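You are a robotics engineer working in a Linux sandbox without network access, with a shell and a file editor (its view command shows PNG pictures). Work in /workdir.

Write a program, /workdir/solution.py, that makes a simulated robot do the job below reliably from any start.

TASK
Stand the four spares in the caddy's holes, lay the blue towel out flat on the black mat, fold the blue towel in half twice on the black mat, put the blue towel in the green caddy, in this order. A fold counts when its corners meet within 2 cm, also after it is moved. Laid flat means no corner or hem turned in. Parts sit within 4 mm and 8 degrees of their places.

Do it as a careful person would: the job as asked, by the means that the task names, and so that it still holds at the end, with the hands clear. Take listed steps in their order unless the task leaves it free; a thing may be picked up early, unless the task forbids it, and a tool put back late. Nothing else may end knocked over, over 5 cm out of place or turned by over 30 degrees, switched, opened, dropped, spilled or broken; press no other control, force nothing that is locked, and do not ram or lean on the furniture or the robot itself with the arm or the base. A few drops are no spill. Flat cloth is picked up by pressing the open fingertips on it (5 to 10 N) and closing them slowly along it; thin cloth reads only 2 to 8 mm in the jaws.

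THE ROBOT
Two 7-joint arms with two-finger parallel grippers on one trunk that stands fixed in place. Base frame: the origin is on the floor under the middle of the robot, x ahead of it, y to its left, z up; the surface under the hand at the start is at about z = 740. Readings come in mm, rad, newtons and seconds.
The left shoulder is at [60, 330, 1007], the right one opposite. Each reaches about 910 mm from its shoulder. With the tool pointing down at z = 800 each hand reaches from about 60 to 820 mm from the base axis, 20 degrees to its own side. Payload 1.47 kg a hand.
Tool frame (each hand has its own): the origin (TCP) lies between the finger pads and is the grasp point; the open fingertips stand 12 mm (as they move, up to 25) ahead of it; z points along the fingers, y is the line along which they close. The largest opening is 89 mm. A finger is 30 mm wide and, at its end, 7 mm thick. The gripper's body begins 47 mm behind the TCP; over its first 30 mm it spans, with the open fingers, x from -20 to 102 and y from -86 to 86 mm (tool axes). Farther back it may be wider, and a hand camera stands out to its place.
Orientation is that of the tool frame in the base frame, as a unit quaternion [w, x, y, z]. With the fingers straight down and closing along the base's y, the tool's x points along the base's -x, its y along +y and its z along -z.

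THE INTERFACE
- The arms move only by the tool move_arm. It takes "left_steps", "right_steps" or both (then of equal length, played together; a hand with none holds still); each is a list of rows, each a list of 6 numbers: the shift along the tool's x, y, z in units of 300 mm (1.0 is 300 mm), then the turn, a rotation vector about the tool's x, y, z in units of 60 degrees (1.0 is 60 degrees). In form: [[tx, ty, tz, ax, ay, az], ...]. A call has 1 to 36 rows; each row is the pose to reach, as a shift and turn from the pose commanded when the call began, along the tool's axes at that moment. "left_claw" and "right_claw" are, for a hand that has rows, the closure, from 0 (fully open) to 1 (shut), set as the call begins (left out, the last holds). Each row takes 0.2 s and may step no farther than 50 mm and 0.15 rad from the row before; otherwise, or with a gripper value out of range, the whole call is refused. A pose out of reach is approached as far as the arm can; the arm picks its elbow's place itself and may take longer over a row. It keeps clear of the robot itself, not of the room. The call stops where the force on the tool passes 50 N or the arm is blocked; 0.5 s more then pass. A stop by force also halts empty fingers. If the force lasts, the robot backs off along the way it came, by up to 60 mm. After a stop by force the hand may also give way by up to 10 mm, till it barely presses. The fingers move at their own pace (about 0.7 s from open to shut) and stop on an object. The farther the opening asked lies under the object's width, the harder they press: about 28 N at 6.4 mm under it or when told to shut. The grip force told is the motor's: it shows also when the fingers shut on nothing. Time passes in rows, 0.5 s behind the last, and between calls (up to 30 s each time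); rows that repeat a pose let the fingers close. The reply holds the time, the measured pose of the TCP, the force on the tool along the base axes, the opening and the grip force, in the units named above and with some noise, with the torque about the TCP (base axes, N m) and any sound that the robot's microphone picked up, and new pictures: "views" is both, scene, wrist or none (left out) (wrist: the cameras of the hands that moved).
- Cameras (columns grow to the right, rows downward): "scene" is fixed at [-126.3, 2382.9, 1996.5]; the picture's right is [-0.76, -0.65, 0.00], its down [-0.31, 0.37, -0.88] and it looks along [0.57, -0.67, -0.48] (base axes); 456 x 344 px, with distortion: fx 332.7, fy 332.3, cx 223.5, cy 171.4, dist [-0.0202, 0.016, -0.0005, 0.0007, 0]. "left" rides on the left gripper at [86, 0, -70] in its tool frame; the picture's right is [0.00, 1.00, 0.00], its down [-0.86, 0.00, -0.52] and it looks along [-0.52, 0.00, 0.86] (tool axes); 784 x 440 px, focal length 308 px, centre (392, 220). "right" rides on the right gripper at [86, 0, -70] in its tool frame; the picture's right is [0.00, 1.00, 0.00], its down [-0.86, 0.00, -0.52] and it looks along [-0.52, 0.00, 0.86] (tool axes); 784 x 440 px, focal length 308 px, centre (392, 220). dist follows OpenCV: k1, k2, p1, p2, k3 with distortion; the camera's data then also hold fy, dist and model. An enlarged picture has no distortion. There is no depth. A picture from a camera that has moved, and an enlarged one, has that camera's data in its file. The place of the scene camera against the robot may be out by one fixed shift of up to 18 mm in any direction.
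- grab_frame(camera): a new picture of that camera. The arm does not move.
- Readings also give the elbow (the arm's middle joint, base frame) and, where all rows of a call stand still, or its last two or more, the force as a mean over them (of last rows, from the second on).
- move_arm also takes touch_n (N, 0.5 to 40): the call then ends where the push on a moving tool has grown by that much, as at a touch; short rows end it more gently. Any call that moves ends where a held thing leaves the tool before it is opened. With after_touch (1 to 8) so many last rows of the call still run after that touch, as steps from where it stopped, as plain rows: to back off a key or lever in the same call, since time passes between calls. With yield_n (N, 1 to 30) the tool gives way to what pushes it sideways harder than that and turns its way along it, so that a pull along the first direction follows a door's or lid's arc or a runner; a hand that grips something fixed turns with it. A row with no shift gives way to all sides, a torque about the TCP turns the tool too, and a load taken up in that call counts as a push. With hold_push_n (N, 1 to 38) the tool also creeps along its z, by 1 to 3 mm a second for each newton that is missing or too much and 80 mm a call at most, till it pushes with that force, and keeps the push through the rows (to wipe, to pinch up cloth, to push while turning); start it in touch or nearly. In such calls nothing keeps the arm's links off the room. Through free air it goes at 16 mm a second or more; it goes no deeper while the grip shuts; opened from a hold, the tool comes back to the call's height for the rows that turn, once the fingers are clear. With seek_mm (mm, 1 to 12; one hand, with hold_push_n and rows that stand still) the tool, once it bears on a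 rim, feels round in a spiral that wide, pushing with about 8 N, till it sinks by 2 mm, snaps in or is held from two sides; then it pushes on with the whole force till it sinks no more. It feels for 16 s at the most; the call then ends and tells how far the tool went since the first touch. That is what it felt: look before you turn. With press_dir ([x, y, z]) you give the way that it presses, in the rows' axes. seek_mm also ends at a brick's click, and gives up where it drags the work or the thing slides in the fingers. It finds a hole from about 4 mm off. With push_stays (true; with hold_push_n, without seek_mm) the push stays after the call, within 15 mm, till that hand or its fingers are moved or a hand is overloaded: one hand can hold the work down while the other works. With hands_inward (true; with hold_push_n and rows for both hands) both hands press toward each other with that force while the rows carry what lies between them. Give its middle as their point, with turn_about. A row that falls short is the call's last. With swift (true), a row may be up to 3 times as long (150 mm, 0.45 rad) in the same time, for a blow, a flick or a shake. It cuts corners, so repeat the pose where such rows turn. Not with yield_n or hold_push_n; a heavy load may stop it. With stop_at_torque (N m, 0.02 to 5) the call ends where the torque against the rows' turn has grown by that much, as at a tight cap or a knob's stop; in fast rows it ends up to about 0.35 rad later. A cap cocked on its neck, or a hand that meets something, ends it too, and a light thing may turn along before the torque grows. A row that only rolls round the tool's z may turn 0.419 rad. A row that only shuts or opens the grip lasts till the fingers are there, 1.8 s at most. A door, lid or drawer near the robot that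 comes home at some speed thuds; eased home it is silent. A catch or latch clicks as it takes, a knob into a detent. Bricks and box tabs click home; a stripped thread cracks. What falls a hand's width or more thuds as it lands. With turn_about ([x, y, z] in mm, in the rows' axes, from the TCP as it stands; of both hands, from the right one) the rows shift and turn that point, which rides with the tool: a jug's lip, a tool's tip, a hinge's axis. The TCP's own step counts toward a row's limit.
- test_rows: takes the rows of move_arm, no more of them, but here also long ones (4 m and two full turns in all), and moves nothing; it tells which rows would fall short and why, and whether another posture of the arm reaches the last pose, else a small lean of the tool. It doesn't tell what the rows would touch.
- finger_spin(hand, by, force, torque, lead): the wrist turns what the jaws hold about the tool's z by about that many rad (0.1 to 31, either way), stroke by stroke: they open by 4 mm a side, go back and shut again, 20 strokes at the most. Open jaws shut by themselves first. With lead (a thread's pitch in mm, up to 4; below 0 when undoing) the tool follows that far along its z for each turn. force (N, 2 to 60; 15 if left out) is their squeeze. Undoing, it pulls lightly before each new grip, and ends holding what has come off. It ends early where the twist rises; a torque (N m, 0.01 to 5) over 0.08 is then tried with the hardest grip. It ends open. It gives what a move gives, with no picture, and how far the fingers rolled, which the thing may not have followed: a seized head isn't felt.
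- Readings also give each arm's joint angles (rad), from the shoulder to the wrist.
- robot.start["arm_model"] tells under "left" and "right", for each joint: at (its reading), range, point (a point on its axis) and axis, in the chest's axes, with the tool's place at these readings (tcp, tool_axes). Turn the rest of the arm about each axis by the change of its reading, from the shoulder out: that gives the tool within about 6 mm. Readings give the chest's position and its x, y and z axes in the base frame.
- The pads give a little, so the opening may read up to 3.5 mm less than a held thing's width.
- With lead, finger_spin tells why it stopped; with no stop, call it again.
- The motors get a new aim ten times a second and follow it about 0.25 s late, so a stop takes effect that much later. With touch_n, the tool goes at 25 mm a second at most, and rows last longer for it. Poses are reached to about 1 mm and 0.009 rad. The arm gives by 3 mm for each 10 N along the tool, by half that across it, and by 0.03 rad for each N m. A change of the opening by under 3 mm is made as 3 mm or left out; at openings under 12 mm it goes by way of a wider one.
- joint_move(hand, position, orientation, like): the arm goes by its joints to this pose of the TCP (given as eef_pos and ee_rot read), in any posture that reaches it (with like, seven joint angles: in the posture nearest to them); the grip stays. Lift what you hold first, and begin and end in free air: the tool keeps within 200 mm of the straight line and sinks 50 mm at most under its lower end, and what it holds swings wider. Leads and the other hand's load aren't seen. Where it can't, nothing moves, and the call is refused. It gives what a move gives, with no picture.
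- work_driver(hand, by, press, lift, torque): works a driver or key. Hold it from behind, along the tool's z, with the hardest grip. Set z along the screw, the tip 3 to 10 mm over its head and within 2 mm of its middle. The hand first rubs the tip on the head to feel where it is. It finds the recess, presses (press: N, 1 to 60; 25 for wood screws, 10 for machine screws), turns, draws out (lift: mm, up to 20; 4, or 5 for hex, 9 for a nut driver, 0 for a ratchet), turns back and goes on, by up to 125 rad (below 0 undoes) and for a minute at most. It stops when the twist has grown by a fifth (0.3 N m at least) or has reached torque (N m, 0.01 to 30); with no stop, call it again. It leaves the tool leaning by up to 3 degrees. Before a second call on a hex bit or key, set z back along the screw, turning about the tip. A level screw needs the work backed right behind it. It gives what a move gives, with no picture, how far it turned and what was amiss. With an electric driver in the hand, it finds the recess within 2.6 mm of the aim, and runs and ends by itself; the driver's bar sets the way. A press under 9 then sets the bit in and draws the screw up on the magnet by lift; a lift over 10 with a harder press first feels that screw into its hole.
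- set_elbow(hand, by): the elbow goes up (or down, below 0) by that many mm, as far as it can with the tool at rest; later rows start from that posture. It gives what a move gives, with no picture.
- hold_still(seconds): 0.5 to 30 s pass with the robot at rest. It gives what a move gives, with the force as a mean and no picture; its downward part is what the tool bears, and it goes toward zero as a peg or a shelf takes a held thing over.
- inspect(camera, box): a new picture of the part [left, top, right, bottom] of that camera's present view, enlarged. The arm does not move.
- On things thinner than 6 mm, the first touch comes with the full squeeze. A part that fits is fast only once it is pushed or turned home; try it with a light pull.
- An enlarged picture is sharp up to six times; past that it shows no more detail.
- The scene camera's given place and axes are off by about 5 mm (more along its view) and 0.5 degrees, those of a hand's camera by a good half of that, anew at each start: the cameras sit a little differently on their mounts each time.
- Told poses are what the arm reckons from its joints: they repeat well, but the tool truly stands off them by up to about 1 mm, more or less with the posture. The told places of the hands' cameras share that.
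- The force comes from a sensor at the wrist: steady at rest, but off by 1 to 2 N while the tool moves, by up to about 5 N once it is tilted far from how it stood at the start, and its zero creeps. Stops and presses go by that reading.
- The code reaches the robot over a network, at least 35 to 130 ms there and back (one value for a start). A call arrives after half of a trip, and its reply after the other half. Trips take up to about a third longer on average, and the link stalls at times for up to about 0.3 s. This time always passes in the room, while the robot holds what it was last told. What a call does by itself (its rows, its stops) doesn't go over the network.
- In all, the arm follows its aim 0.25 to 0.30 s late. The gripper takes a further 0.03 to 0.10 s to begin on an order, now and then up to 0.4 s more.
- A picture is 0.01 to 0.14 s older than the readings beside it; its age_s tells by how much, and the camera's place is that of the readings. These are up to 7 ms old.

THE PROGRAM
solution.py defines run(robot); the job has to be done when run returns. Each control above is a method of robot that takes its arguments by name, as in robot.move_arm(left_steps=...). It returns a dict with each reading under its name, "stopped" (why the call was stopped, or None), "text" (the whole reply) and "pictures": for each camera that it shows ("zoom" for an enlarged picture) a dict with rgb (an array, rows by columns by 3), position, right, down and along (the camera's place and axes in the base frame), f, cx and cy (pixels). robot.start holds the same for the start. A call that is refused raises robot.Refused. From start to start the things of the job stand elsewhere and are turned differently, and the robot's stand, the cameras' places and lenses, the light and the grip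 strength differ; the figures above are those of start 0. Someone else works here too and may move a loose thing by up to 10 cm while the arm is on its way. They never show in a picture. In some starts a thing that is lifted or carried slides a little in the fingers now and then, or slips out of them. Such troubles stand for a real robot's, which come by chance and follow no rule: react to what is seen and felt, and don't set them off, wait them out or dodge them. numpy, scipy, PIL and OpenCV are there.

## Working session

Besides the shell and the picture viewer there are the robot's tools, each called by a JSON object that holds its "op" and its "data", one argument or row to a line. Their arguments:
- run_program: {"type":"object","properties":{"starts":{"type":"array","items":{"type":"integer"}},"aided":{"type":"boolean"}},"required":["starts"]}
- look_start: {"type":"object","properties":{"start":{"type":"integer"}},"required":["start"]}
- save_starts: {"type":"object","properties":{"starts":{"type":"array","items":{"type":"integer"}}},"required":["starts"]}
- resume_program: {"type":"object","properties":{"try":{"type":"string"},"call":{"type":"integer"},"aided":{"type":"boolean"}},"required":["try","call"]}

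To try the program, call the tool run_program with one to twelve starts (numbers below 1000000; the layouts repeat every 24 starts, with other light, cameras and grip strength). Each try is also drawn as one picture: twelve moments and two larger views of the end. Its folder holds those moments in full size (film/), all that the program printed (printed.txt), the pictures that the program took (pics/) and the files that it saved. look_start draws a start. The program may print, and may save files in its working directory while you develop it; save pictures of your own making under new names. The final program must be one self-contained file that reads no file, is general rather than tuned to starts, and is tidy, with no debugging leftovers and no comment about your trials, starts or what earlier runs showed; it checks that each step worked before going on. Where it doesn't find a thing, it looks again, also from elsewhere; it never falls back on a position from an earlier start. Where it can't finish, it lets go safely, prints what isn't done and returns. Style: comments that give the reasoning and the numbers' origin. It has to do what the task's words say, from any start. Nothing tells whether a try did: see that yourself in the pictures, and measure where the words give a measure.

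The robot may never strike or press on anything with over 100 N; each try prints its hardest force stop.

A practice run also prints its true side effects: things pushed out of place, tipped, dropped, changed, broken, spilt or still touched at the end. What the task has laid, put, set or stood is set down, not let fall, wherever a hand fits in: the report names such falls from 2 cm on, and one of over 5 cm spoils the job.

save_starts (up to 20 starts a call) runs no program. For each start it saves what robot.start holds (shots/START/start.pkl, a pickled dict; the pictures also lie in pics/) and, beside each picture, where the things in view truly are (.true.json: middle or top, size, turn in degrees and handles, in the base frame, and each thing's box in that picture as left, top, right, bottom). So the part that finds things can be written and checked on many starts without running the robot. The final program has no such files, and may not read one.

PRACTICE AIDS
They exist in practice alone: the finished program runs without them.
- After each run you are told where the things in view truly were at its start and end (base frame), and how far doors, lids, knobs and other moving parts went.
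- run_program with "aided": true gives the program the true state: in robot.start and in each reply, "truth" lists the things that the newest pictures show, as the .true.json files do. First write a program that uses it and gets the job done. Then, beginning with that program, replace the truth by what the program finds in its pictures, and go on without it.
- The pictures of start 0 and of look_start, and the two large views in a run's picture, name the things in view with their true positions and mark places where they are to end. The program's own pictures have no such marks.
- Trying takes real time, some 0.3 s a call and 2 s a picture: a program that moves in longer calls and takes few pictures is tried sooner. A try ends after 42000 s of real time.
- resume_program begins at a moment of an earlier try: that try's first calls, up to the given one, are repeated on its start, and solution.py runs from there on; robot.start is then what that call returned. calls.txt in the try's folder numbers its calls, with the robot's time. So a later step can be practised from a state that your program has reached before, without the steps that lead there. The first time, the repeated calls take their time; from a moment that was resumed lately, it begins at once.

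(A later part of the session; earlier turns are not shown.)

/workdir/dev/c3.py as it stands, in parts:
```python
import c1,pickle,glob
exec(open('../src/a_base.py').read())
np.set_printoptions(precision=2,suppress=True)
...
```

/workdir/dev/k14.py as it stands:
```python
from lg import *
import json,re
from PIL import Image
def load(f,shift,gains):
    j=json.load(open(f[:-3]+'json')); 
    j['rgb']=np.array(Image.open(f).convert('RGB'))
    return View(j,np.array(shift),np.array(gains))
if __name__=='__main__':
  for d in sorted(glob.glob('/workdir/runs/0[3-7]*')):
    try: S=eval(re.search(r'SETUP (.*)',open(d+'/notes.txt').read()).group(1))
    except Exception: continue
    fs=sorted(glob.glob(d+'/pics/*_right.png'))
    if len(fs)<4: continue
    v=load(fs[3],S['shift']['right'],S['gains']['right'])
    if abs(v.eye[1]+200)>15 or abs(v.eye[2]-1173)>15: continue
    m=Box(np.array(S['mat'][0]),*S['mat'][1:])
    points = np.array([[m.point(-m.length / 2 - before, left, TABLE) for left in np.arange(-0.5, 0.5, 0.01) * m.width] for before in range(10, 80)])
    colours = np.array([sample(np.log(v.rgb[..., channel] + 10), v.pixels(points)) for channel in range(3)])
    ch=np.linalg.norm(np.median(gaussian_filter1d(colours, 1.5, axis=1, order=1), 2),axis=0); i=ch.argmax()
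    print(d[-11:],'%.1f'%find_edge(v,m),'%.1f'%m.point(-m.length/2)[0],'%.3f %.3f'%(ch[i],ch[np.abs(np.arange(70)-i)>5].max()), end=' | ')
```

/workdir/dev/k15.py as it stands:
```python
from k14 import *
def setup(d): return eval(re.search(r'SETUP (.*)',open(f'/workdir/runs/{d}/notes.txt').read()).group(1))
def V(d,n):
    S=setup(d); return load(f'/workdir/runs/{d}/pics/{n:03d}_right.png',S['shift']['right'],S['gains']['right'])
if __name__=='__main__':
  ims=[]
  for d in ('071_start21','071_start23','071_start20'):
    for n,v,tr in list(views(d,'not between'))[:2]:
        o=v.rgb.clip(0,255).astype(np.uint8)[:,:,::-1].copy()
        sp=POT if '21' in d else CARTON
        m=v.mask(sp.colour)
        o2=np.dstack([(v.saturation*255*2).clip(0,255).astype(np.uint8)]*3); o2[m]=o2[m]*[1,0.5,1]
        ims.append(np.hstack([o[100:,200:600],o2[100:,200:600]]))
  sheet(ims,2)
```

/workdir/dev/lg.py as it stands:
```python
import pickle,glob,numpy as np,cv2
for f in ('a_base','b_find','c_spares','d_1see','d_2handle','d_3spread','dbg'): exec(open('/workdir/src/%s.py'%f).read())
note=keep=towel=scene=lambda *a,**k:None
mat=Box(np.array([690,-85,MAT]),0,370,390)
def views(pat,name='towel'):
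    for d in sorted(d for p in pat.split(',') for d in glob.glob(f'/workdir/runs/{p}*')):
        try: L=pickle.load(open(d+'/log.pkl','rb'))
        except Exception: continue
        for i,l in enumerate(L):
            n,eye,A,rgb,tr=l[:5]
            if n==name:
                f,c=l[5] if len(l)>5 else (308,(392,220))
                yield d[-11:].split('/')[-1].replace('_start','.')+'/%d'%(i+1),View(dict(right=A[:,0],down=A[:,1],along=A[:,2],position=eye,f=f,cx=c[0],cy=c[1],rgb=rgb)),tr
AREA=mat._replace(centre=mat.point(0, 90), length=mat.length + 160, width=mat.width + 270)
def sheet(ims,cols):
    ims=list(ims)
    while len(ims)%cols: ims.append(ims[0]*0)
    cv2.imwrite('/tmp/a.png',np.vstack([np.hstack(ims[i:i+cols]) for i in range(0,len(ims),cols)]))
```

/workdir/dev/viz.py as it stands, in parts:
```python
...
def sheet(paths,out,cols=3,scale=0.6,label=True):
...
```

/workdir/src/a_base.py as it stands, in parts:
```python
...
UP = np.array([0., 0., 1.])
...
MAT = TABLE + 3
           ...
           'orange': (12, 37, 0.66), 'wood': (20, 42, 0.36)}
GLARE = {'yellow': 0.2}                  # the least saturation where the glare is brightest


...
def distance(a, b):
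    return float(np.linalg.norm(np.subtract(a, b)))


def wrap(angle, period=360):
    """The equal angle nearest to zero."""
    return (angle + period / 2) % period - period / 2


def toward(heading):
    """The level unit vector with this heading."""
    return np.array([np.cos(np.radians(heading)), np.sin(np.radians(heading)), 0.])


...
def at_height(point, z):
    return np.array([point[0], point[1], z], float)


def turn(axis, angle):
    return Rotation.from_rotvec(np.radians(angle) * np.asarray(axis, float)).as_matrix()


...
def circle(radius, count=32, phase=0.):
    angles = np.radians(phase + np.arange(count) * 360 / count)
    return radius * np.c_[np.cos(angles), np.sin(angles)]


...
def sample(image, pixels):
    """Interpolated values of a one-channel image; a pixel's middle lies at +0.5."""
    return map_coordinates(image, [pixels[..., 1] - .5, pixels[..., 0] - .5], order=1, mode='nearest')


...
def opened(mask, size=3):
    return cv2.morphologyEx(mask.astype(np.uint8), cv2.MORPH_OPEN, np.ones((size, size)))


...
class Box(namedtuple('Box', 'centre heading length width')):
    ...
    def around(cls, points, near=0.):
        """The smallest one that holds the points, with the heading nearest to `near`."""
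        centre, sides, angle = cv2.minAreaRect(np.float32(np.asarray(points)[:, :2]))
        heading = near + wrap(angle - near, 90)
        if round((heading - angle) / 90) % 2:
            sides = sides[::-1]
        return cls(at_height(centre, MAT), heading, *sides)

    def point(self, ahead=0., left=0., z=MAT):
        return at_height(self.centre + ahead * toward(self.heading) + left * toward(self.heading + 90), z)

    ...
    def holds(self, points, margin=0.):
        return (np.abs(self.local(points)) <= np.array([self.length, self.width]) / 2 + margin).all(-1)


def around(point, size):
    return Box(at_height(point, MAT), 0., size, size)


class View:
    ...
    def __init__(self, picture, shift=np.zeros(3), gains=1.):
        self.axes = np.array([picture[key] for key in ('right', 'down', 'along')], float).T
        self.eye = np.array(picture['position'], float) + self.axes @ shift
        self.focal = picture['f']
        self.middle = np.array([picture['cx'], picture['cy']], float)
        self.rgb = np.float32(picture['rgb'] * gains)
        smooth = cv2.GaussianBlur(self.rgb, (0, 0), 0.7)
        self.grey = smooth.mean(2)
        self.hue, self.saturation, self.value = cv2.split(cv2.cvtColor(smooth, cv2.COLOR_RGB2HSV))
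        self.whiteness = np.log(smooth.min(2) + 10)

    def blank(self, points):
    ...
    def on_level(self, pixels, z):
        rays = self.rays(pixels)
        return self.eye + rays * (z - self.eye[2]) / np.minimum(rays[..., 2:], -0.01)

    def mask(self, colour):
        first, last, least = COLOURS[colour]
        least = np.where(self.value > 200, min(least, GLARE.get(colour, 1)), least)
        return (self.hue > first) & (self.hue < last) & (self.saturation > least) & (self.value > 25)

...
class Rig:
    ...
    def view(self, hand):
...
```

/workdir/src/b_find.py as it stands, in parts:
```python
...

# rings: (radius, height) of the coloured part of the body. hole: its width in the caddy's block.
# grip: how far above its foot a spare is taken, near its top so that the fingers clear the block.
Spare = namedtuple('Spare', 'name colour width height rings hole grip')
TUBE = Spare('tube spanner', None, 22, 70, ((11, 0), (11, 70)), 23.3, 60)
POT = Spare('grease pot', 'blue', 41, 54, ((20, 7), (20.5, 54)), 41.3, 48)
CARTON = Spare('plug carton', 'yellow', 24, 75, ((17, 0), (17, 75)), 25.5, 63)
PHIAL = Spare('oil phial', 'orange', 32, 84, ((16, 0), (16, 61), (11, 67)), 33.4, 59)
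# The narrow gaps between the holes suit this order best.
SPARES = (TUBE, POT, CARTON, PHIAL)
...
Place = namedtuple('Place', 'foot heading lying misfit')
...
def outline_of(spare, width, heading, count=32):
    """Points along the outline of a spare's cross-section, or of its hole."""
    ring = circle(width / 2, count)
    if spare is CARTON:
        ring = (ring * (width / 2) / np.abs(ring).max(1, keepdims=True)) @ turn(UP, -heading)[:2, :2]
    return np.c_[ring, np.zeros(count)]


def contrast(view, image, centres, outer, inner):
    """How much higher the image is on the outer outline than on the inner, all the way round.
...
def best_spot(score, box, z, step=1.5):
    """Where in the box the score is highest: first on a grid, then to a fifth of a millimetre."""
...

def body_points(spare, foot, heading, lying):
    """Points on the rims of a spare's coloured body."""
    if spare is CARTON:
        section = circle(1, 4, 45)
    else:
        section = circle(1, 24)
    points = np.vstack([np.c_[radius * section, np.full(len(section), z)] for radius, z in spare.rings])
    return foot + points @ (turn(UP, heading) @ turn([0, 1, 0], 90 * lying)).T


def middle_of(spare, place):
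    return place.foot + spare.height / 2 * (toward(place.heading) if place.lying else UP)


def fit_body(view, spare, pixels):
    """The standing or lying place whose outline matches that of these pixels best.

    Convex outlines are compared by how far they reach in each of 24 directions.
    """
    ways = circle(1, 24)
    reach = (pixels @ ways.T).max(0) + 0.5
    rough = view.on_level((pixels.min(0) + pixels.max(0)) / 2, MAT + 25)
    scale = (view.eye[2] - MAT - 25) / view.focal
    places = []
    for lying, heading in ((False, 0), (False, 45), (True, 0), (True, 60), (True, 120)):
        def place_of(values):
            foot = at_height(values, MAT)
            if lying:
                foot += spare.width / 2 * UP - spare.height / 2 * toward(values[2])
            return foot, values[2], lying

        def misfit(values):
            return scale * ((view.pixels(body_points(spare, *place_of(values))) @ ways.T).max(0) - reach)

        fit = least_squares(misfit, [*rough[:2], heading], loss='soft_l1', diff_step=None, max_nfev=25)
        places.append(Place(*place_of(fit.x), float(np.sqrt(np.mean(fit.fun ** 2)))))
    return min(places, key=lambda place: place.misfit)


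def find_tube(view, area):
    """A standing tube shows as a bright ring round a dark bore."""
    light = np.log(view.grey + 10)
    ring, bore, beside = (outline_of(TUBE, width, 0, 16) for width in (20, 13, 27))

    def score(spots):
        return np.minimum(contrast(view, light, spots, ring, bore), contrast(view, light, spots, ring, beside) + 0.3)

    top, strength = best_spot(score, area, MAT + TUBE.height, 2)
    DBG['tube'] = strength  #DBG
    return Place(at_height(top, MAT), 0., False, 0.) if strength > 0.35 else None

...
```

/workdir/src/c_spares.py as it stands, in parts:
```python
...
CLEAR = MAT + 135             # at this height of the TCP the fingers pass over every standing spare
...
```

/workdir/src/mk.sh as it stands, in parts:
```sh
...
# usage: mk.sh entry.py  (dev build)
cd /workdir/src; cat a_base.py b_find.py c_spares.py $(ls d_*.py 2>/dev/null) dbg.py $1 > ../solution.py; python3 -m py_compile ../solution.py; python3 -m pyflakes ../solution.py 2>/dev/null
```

View /tmp/a.png

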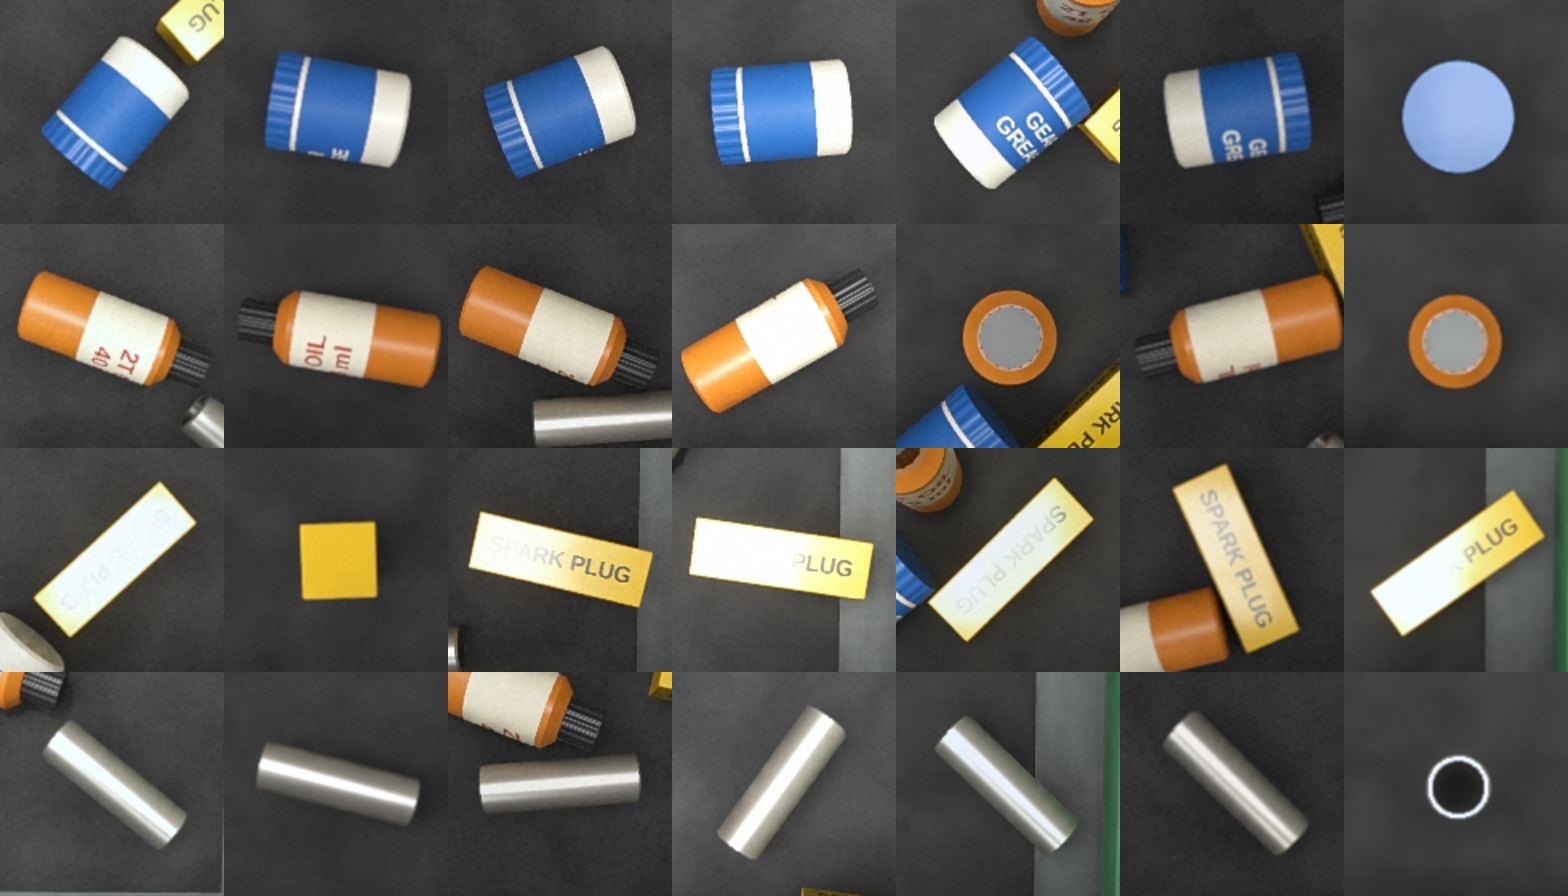

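```bash
cd /workdir/src; python3 - <<'E'
s=open('b_find.py').read()
s=s.replace('''# rings: (radius, height) of the coloured part of the body. hole: its width in the caddy's block.
# grip: how far above its foot a spare is taken, near its top so that the fingers clear the block.
Spare = namedtuple('Spare', 'name colour width height rings hole grip')
TUBE = Spare('tube spanner', None, 22, 70, ((11, 0), (11, 70)), 23.3, 60)
POT = Spare('grease pot', 'blue', 41, 54, ((20, 7), (20.5, 54)), 41.3, 48)
CARTON = Spare('plug carton', 'yellow', 24, 75, ((17, 0), (17, 75)), 25.5, 63)
PHIAL = Spare('oil phial', 'orange', 32, 84, ((16, 0), (16, 61), (11, 67)), 33.4, 59)
''','''# rings: (radius, height) of the coloured part of the body. plain: from where to where it is white or steel.
# hole: its width in the caddy's block. grip: how far above its foot a spare is taken, near its top so
# that the fingers clear the block.
Spare = namedtuple('Spare', 'name colour width height rings plain hole grip')
TUBE = Spare('tube spanner', None, 22, 70, ((11, 0), (11, 70)), (0, 70), 23.3, 60)
POT = Spare('grease pot', 'blue', 41, 54, ((20, 14), (20.5, 54)), (0, 14), 41.3, 48)
CARTON = Spare('plug carton', 'yellow', 24, 75, ((17, 0), (17, 75)), (0, 0), 25.5, 63)
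PHIAL = Spare('oil phial', 'orange', 32, 84, ((16, 0), (16, 61), (11, 67)), (30, 57), 33.4, 59)
''')
a=s.index('def body_points'); 
s=s[:a]+'''def middle_of(spare, place):
    return place.foot + spare.height / 2 * (toward(place.heading) if place.lying else UP)


def fit_standing(view, spare, pixels):
    """The place where the standing spare's outline matches that of these pixels best.

    Convex outlines are compared by how far they reach in each of 24 directions.
    """
    ways = circle(1, 24)
    section = circle(1, 4, 45) if spare is CARTON else circle(1, 24)
    body = np.vstack([np.c_[radius * section, np.full(len(section), z)] for radius, z in spare.rings])
    reach = (pixels @ ways.T).max(0) + 0.5
    rough = view.on_level((pixels.min(0) + pixels.max(0)) / 2, MAT + 25)
    scale = (view.eye[2] - MAT - 25) / view.focal

    def misfit(values):
        return scale * ((view.pixels(at_height(values, MAT) + body @ turn(UP, -values[2])) @ ways.T).max(0) - reach)

    fit = min((least_squares(misfit, [*rough[:2], heading], loss='soft_l1', max_nfev=25) for heading in (0, 45)),
              key=lambda fit: fit.cost)
    return Place(at_height(fit.x, MAT), fit.x[2], False, float(np.sqrt(np.mean(fit.fun ** 2))))


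def find_lying(view, spare, area):
    """A lying spare is a bar lighter than what is round it, with its colour and its plain part in their order."""
    reach = np.arange(-50, 51, 2.)
    grid = np.array([[area.point(ahead, left, MAT + spare.width / 2) for left in np.arange(-50, area.width + 51, 2) - area.width / 2]
                     for ahead in np.arange(-50, area.length + 51, 2) - area.length / 2])
    pixels = view.pixels(grid)
    light = sample(np.log(view.value + 10), pixels)
    if spare is TUBE:                                 # no colour at all may be near, as the carton can glare white
        colour = cv2.dilate(sample(np.float32(view.saturation > 0.35), pixels), np.ones((7, 7)))
    else:
        colour = sample(np.float32(view.mask(spare.colour)), pixels)
    length, best = spare.rings[-1][1], (-np.inf,)
    for heading in range(0, 180 if spare in (TUBE, CARTON) else 360, 4):
        along, across = (np.stack(np.meshgrid(reach, reach, indexing='ij'), -1) @ turn(UP, heading)[:2, :2]).transpose(2, 0, 1)
        outside = np.maximum(np.abs(along) - length / 2, np.abs(across) - spare.width / 2)
        bar, rim = outside < 0, np.abs(outside - 3) < 3
        order = np.where((spare.plain[0] < along + length / 2) & (along + length / 2 < spare.plain[1]), -1, 1)
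        score = (cv2.filter2D(light, -1, bar / bar.sum() - rim / rim.sum())
                 + cv2.filter2D(colour, -1, order * bar / bar.sum()))[25:-25, 25:-25]
        spot = np.unravel_index(score.argmax(), score.shape)
        best = max(best, (score[spot], heading + area.heading, spot))
    score, heading, spot = best
    DBG['lying'] = score  #DBG
    return Place(grid[25:, 25:][spot] - length / 2 * toward(heading), heading, True, 0.) if score > 0.45 else None


def find_tube(view, area):
    """A standing tube shows as a bright ring round a dark bore."""
    light = np.log(view.grey + 10)
    ring, bore, beside = (outline_of(TUBE, width, 0, 16) for width in (20, 13, 27))

    def score(spots):
        return np.minimum(contrast(view, light, spots, ring, bore), contrast(view, light, spots, ring, beside) + 0.3)

    top, strength = best_spot(score, area, MAT + TUBE.height, 2)
    DBG['tube'] = strength  #DBG
    return Place(at_height(top, MAT), 0., False, 0.) if strength > 0.35 else None


def find_standing(view, spare, area):
    """The place within the area where the spare's colour looks most like it standing, or None."""
    if spare is TUBE:
        return find_tube(view, area)
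    # The label parts the phial's colour in two, which 30 mm of widening join again.
    mask = opened(view.mask(spare.colour), 2)
    gap = int(30 * view.focal / (view.eye[2] - MAT)) | 1
    joined = cv2.dilate(mask, cv2.getStructuringElement(cv2.MORPH_ELLIPSE, (gap, gap))) if spare is PHIAL else mask
    count, labels = cv2.connectedComponents(cv2.dilate(joined, np.ones((5, 5))))
    places = []
    for label in range(1, count):
        rows, columns = np.nonzero(mask & (labels == label))
        pixels = np.c_[columns, rows] + .5
        size = len(pixels) * ((view.eye[2] - MAT - 30) / view.focal) ** 2
        if 150 < size < 9000 and area.holds(view.on_level(pixels.mean(0), MAT + 30)):
            places.append(fit_standing(view, spare, pixels))
    return min(places, key=lambda place: place.misfit, default=None)


def find_spare(view, spare, area):
    """The spare's place within the area, standing or lying, or None."""
    place = find_standing(view, spare, area)
    if spare is TUBE:
        return place or find_lying(view, spare, area)
    if place is None or place.misfit < 2:
        return place
    return find_lying(view, spare, around(place.foot, 100))
'''
open('b_find.py','w').write(s)
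s=open('a_base.py').read()
s=s.replace("        self.whiteness = np.log(smooth.min(2) + 10)\n","")
open('a_base.py','w').write(s)
E
cd ../dev; cat > k18.py <<'E'
from lg import *
import sys,time
from scipy.spatial.transform import Rotation as Ro
area=mat._replace(length=410,width=550)
for name in ('all','grease pot', 'oil phial', 'plug carton', 'tube spanner'):
    for n,v,tr in views('088',name):
        out=[]
        for sp in SPARES:
            if name not in ('all',sp.name): continue
            t=tr[sp.name]; c=np.array(t['centre']); A=area if name=='all' else around(c,90)
            t0=time.time(); st=find_standing(v,sp,A); DBG['lying']=0
            ly=find_lying(v,sp,A if sp is TUBE or st is None else around(st.foot,100))
            out.append('%s %s st %s ly %.2f %s'%(sp.name[:4],'L' if t['tilt']>45 else 'S','%.1f'%st.misfit if st else '-',DBG['lying'],'d%.0f a%.0f'%(distance(middle_of(sp,ly),c),wrap(ly.heading-t['yaw'],90)) if ly else ''))
        print(n,' | '.join(out))
E
python3 k18.py
```

```text
088.0/2 tube L st - ly 0.85 d1 a1 | grea L st 3.2 ly 1.51 d2 a0 | plug L st 13.9 ly 1.86 d3 a-1 | oil  L st 14.4 ly 1.24 d1 a-2
088.0/3 tube L st - ly 0.96 d4 a1 | grea L st 2.9 ly 1.48 d6 a0 | plug L st 13.2 ly 1.86 d2 a-1 | oil  L st 4.0 ly 1.35 d1 a-2
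088.1/3 tube L st - ly 0.84 d0 a0 | grea L st 3.2 ly 1.45 d10 a-4 | plug S st 0.8 ly 1.13 d32 a14 | oil  L st 7.1 ly 1.30 d3 a0
088.1/4 tube L st - ly 0.91 d0 a0 | grea L st 3.6 ly 1.44 d11 a-4 | plug S st 1.0 ly 0.97 d33 a-28 | oil  L st 5.7 ly 1.31 d4 a0
088.2/2 tube L st - ly 0.87 d1 a2 | grea L st 3.8 ly 1.42 d10 a0 | plug L st 15.1 ly 1.89 d3 a-6 | oil  L st 6.7 ly 1.35 d5 a-1
088.2/3 tube L st - ly 0.89 d1 a-2 | grea L st 4.4 ly 1.39 d11 a0 | plug L st 9.9 ly 1.77 d1 a-6 | oil  L st 5.3 ly 1.38 d0 a-1
088.21/2 tube L st - ly 0.72 d4 a0 | grea L st 3.5 ly 1.39 d11 a2 | plug L st 5.1 ly 1.34 d2 a-6 | oil  L st 9.2 ly 1.13 d3 a1
088.21/3 tube L st - ly 0.74 d2 a0 | grea L st 4.1 ly 1.35 d12 a2 | plug L st 15.7 ly 1.83 d2 a-6 | oil  L st 7.2 ly 1.15 d3 a1
088.23/2 tube L st - ly 0.74 d1 a-1 | grea L st 3.5 ly 1.57 d5 a6 | plug L st 14.3 ly 1.14 d2 a2 | oil  S st 2.0 ly 0.89 d61 a23
088.23/3 tube L st - ly 0.78 d2 a-5 | grea L st 3.2 ly 1.52 d8 a2 | plug L st 10.2 ly 1.16 d5 a2 | oil  S st 5.2 ly 0.89 d62 a23
088.4/2 tube L st - ly 0.94 d2 a1 | grea L st 3.7 ly 1.51 d4 a-3 | plug L st 15.4 ly 1.92 d4 a-1 | oil  L st 1.7 ly 1.33 d1 a0
088.4/3 tube L st - ly 1.04 d2 a1 | grea L st 3.6 ly 1.52 d5 a-3 | plug L st 3.3 ly 1.49 d2 a-1 | oil  L st 1.4 ly 1.35 d0 a0
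088.6/3 tube S st 0.0 ly 0.51 d142 a42 | grea S st 1.7 ly 1.40 d19 a32 | plug L st 14.3 ly 1.83 d2 a18 | oil  S st 2.6 ly 0.50 d35 a-44
088.6/4 tube S st 0.0 ly 0.56 d133 a38 | grea S st 1.5 ly 1.40 d18 a34 | plug L st 15.2 ly 1.83 d3 a18 | oil  S st 5.9 ly 0.50 d36 a-16
088.0/4 grea L st 3.5 ly 1.58 d1 a0
088.1/5 grea L st 3.5 ly 1.57 d3 a-4
088.2/4 grea L st 3.5 ly 1.56 d3 a0
088.21/4 grea L st 3.5 ly 1.50 d1 a-2
088.23/4 grea L st 3.2 ly 1.49 d2 a2
088.4/4 grea L st 3.6 ly 1.52 d1 a-3
088.6/5 grea S st 1.3 ly 1.50 d7 a36
088.0/5 oil  L st 2.5 ly 1.35 d1 a-2
088.1/6 oil  L st 2.8 ly 1.44 d2 a0
088.2/5 oil  L st 2.5 ly 1.47 d1 a-1
088.21/5 oil  L st 3.0 ly 1.25 d2 a1
088.23/5 oil  S st 0.5 ly 0.93 d63 a23
088.4/5 oil  L st 2.7 ly 1.43 d0 a0
088.6/6 oil  S st 0.3 ly 0.54 d26 a2
088.0/6 plug L st - ly 1.08 d1 a-1
088.1/7 plug S st 0.8 ly 0.99 d29 a-34
088.2/6 plug L st 3.2 ly 1.49 d2 a-6
088.21/6 plug L st 3.5 ly 1.03 d1 a-6
088.23/6 plug L st 5.7 ly 1.19 d3 a2
088.4/6 plug L st 14.9 ly 1.87 d3 a-1
088.6/7 plug L st 3.8 ly 1.34 d2 a18
088.0/7 tube L st - ly 0.82 d1 a1
088.1/8 tube L st - ly 0.82 d1 a0
088.2/7 tube L st - ly 0.88 d1 a2
088.21/7 tube L st - ly 0.76 d1 a0
088.23/7 tube L st - ly 0.78 d1 a-5
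088.4/7 tube L st - ly 0.93 d1 a1
088.6/8 tube S st 0.0 ly 0.10 
```

```bash
cd /workdir/dev; cat > k19.py <<'E'
from k15 import *
import collections
R=collections.defaultdict(list); ims=[]
for d in sorted(glob.glob('/workdir/runs/071*')+glob.glob('/workdir/runs/088*')):
    d=d.split('/')[-1]
    for f in sorted(glob.glob(f'/workdir/runs/{d}/pics/*_right.json'))[3:45]:
        j=json.load(open(f))
        if abs(j['position'][2]-(CLEAR+100))>4: continue
        v=V(d,int(f.split('/')[-1].split('_')[0]))
        for sp in (POT,CARTON,PHIAL):
            p=find_standing(v,sp,around(v.eye,30))
            if p: 
                R[sp.name].append((round(p.misfit,1),d[:3]+d[9:]))
                if sp is POT and p.misfit>1.2 and d<'08':
                    c=v.pixels(p.foot+50*UP).astype(int); o=v.rgb.clip(0,255).astype(np.uint8)[:,:,::-1].copy(); m=o.copy(); m[v.mask('blue')]=255,0,255
                    ims.append(np.hstack([cv2.resize(x[c[1]-100:c[1]+100,c[0]-100:c[0]+100],(300,300)) for x in (o,m)]))
for k in R: print(k,sorted(R[k]))
sheet(ims,2)
E
python3 k19.py
```

```text
grease pot [(1.2, '0710'), (1.2, '0715'), (1.2, '0716'), (1.3, '07117'), (1.3, '07123'), (1.3, '0713'), (1.3, '08815'), (1.3, '08823'), (1.3, '0886'), (1.3, '0886'), (1.4, '07115'), (1.4, '0712'), (1.4, '0882'), (1.5, '0711'), (1.5, '0881'), (1.6, '07120'), (1.7, '07121'), (1.8, '0714'), (1.8, '0884'), (1.9, '07121'), (1.9, '08821'), (3.2, '08823'), (3.4, '07121'), (3.5, '0880'), (3.5, '0881'), (3.5, '0882'), (3.5, '08821'), (3.6, '0884'), (3.9, '0713')]
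plug carton [(0.5, '07121'), (0.5, '08821'), (0.6, '0710'), (0.6, '0713'), (0.7, '0712'), (0.7, '0715'), (0.7, '0880'), (0.7, '0882'), (0.8, '07117'), (0.8, '0712'), (0.8, '07123'), (0.8, '0716'), (0.8, '0881'), (0.8, '08823'), (0.8, '0886'), (0.9, '07115'), (0.9, '0712'), (0.9, '0881'), (0.9, '08815'), (1.0, '0711'), (1.0, '07123'), (1.1, '0884'), (1.2, '07120'), (1.2, '0714'), (4.6, '07120'), (4.8, '07120'), (14.9, '0884')]
oil phial [(0.2, '0710'), (0.2, '07121'), (0.2, '0713'), (0.2, '0880'), (0.2, '08821'), (0.2, '0886'), (0.3, '07123'), (0.3, '0715'), (0.3, '0716'), (0.3, '08823'), (0.3, '0886'), (0.4, '07115'), (0.4, '0712'), (0.4, '0882'), (0.5, '0711'), (0.5, '07117'), (0.5, '0714'), (0.5, '08815'), (0.5, '08823'), (0.5, '0884'), (0.6, '07120'), (2.0, '0881')]
```

View /tmp/a.png

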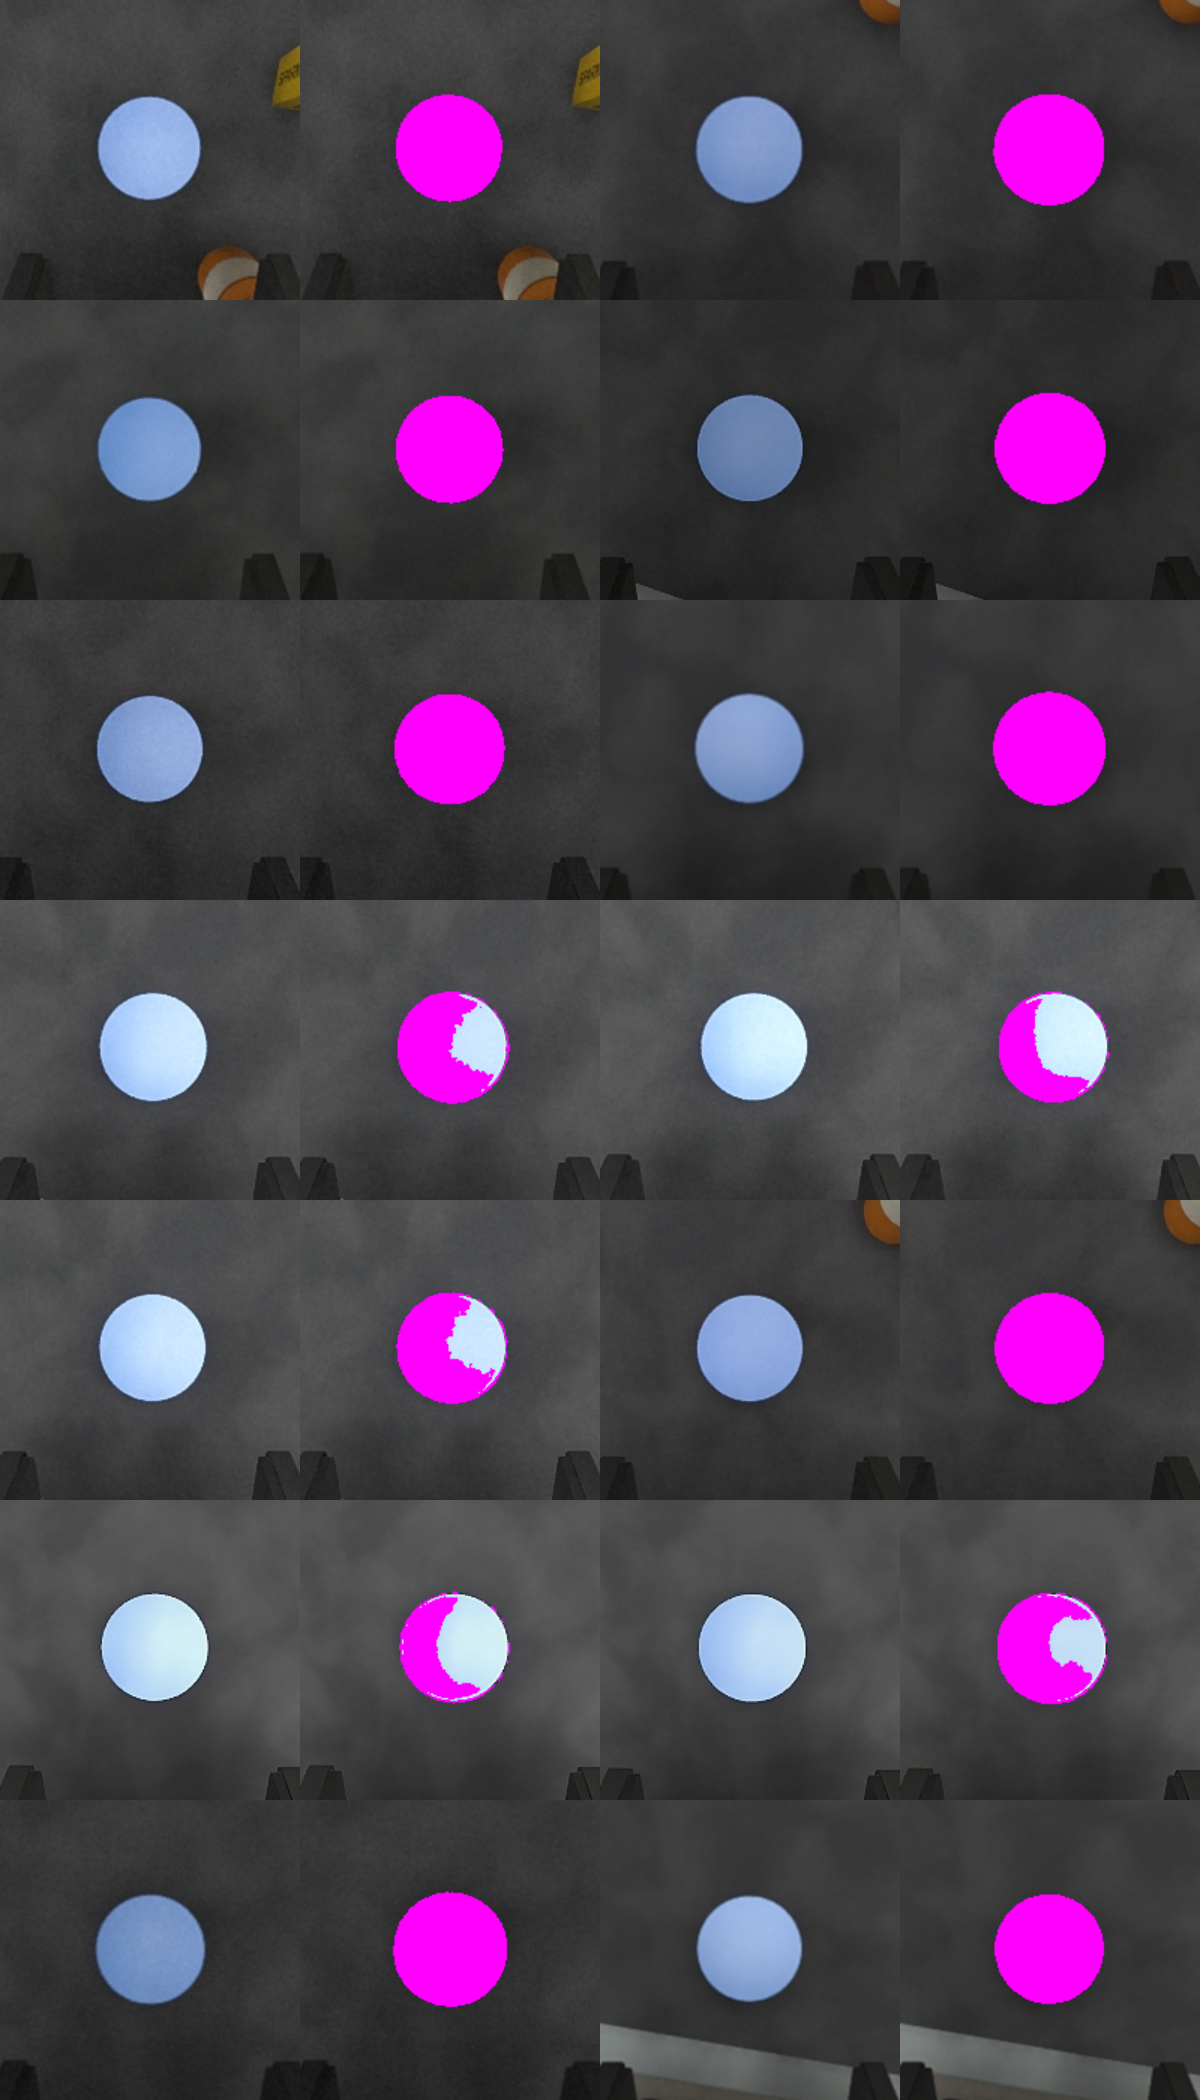

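```bash
cd /workdir/src; python3 - <<'E'
s=open('a_base.py').read()
s=s.replace("        least = np.where(self.value > 200, min(least, GLARE.get(colour, 1)), least)\n","")
s=s.replace("GLARE = {'yellow': 0.2}                  # the least saturation where the glare is brightest\n","")
open('a_base.py','w').write(s)
s=open('b_find.py').read()
s=s.replace("((20, 14), (20.5, 54))","((20, 14), (21.5, 54))")
a=s.index("    # The label parts the phial's colour"); b=s.index("    places = []\n    for label")
s=s[:a]+'''    # Glare bleaches parts of a top, and the label parts the phial's colour in two; both lie within 15 mm of colour.
    mask = opened(view.mask(spare.colour), 2)
    size = int(30 * view.focal / (view.eye[2] - MAT - 30)) | 1
    near = cv2.dilate(mask, cv2.getStructuringElement(cv2.MORPH_ELLIPSE, (size, size)))
    if spare is not PHIAL:
        mask |= opened(near & (view.value > 215) & (view.saturation < 0.45), 5)
    count, labels = cv2.connectedComponents(near if spare is PHIAL else cv2.dilate(mask, np.ones((5, 5))))
'''+s[b:]
a=s.index("def find_spare")
s=s[:a]+'''def find_below(view, spare, area):
    """A spare's place from straight above, where only a standing one fits its outline to within 2 mm."""
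    place = find_standing(view, spare, area)
    return place if place and place.misfit < 2 else find_lying(view, spare, area)
'''
open('b_find.py','w').write(s)
E
cd ../dev; sed -i 's/p.misfit>1.2 and d<.08./p.misfit>1.0/' k19.py; python3 k19.py; python3 k18.py | tail -28 | cut -c1-60 | paste - - 
```

```text
grease pot [(0.1, '07117'), (0.1, '0716'), (0.1, '0886'), (0.1, '0886'), (0.2, '0710'), (0.2, '07123'), (0.2, '0715'), (0.2, '08815'), (0.2, '0882'), (0.2, '08823'), (0.3, '07115'), (0.3, '0712'), (0.3, '07121'), (0.4, '0711'), (0.4, '07120'), (0.4, '07121'), (0.4, '0881'), (0.5, '07121'), (0.5, '08821'), (0.6, '0714'), (0.6, '0884'), (0.7, '0713'), (1.5, '0713'), (3.7, '0884'), (5.4, '0881'), (5.7, '0882'), (6.0, '0880'), (6.2, '08821'), (10.4, '08823')]
plug carton [(0.5, '07121'), (0.5, '08821'), (0.6, '0710'), (0.6, '0713'), (0.7, '0712'), (0.7, '0715'), (0.7, '0880'), (0.7, '0882'), (0.8, '07117'), (0.8, '0712'), (0.8, '07123'), (0.8, '0716'), (0.8, '0881'), (0.8, '08823'), (0.8, '0886'), (0.9, '07115'), (0.9, '0712'), (0.9, '0881'), (0.9, '08815'), (1.0, '0711'), (1.0, '07123'), (1.1, '0884'), (1.2, '07120'), (1.2, '0714'), (2.7, '07120'), (2.8, '07120'), (5.9, '0886'), (8.9, '0880'), (14.9, '0884'), (15.4, '08823')]
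oil phial [(0.2, '0710'), (0.2, '07121'), (0.2, '0713'), (0.2, '0880'), (0.2, '08821'), (0.2, '0886'), (0.3, '07123'), (0.3, '0715'), (0.3, '0716'), (0.3, '08823'), (0.3, '0886'), (0.4, '07115'), (0.4, '0712'), (0.4, '0882'), (0.5, '0711'), (0.5, '07117'), (0.5, '0714'), (0.5, '08815'), (0.5, '08823'), (0.5, '0884'), (0.6, '07120'), (2.0, '0881')]
088.0/4 grea L st 6.0 ly 1.61 d3 a0	088.1/5 grea L st 5.4 ly 1.57 d3 a-4
088.2/4 grea L st 5.6 ly 1.56 d1 a0	088.21/4 grea L st 6.2 ly 1.51 d1 a2
088.23/4 grea L st 10.4 ly 1.48 d1 a2	088.4/4 grea L st 3.5 ly 1.52 d1 a-3
088.6/5 grea S st 0.2 ly 1.50 d7 a36	088.0/5 oil  L st 2.5 ly 1.35 d1 a-2
088.1/6 oil  L st 2.8 ly 1.44 d2 a0	088.2/5 oil  L st 2.5 ly 1.47 d1 a-1
088.21/5 oil  L st 3.0 ly 1.25 d2 a1	088.23/5 oil  S st 0.5 ly 0.93 d63 a23
088.4/5 oil  L st 2.7 ly 1.43 d0 a0	088.6/6 oil  S st 0.3 ly 0.54 d26 a2
088.0/6 plug L st 4.3 ly 1.04 d2 a-1	088.1/7 plug S st 0.8 ly 0.99 d29 a-34
088.2/6 plug L st 3.9 ly 1.35 d2 a-6	088.21/6 plug L st 2.9 ly 0.80 d1 a-6
088.23/6 plug L st 15.4 ly 1.08 d2 a2	088.4/6 plug L st 14.9 ly 1.36 d4 a-1
088.6/7 plug L st 5.9 ly 1.22 d2 a18	088.0/7 tube L st - ly 0.82 d1 a1
088.1/8 tube L st - ly 0.82 d1 a0	088.2/7 tube L st - ly 0.88 d1 a2
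088.21/7 tube L st - ly 0.76 d1 a0	088.23/7 tube L st - ly 0.78 d1 a-5
088.4/7 tube L st - ly 0.93 d1 a1	088.6/8 tube S st 0.0 ly 0.10 
```

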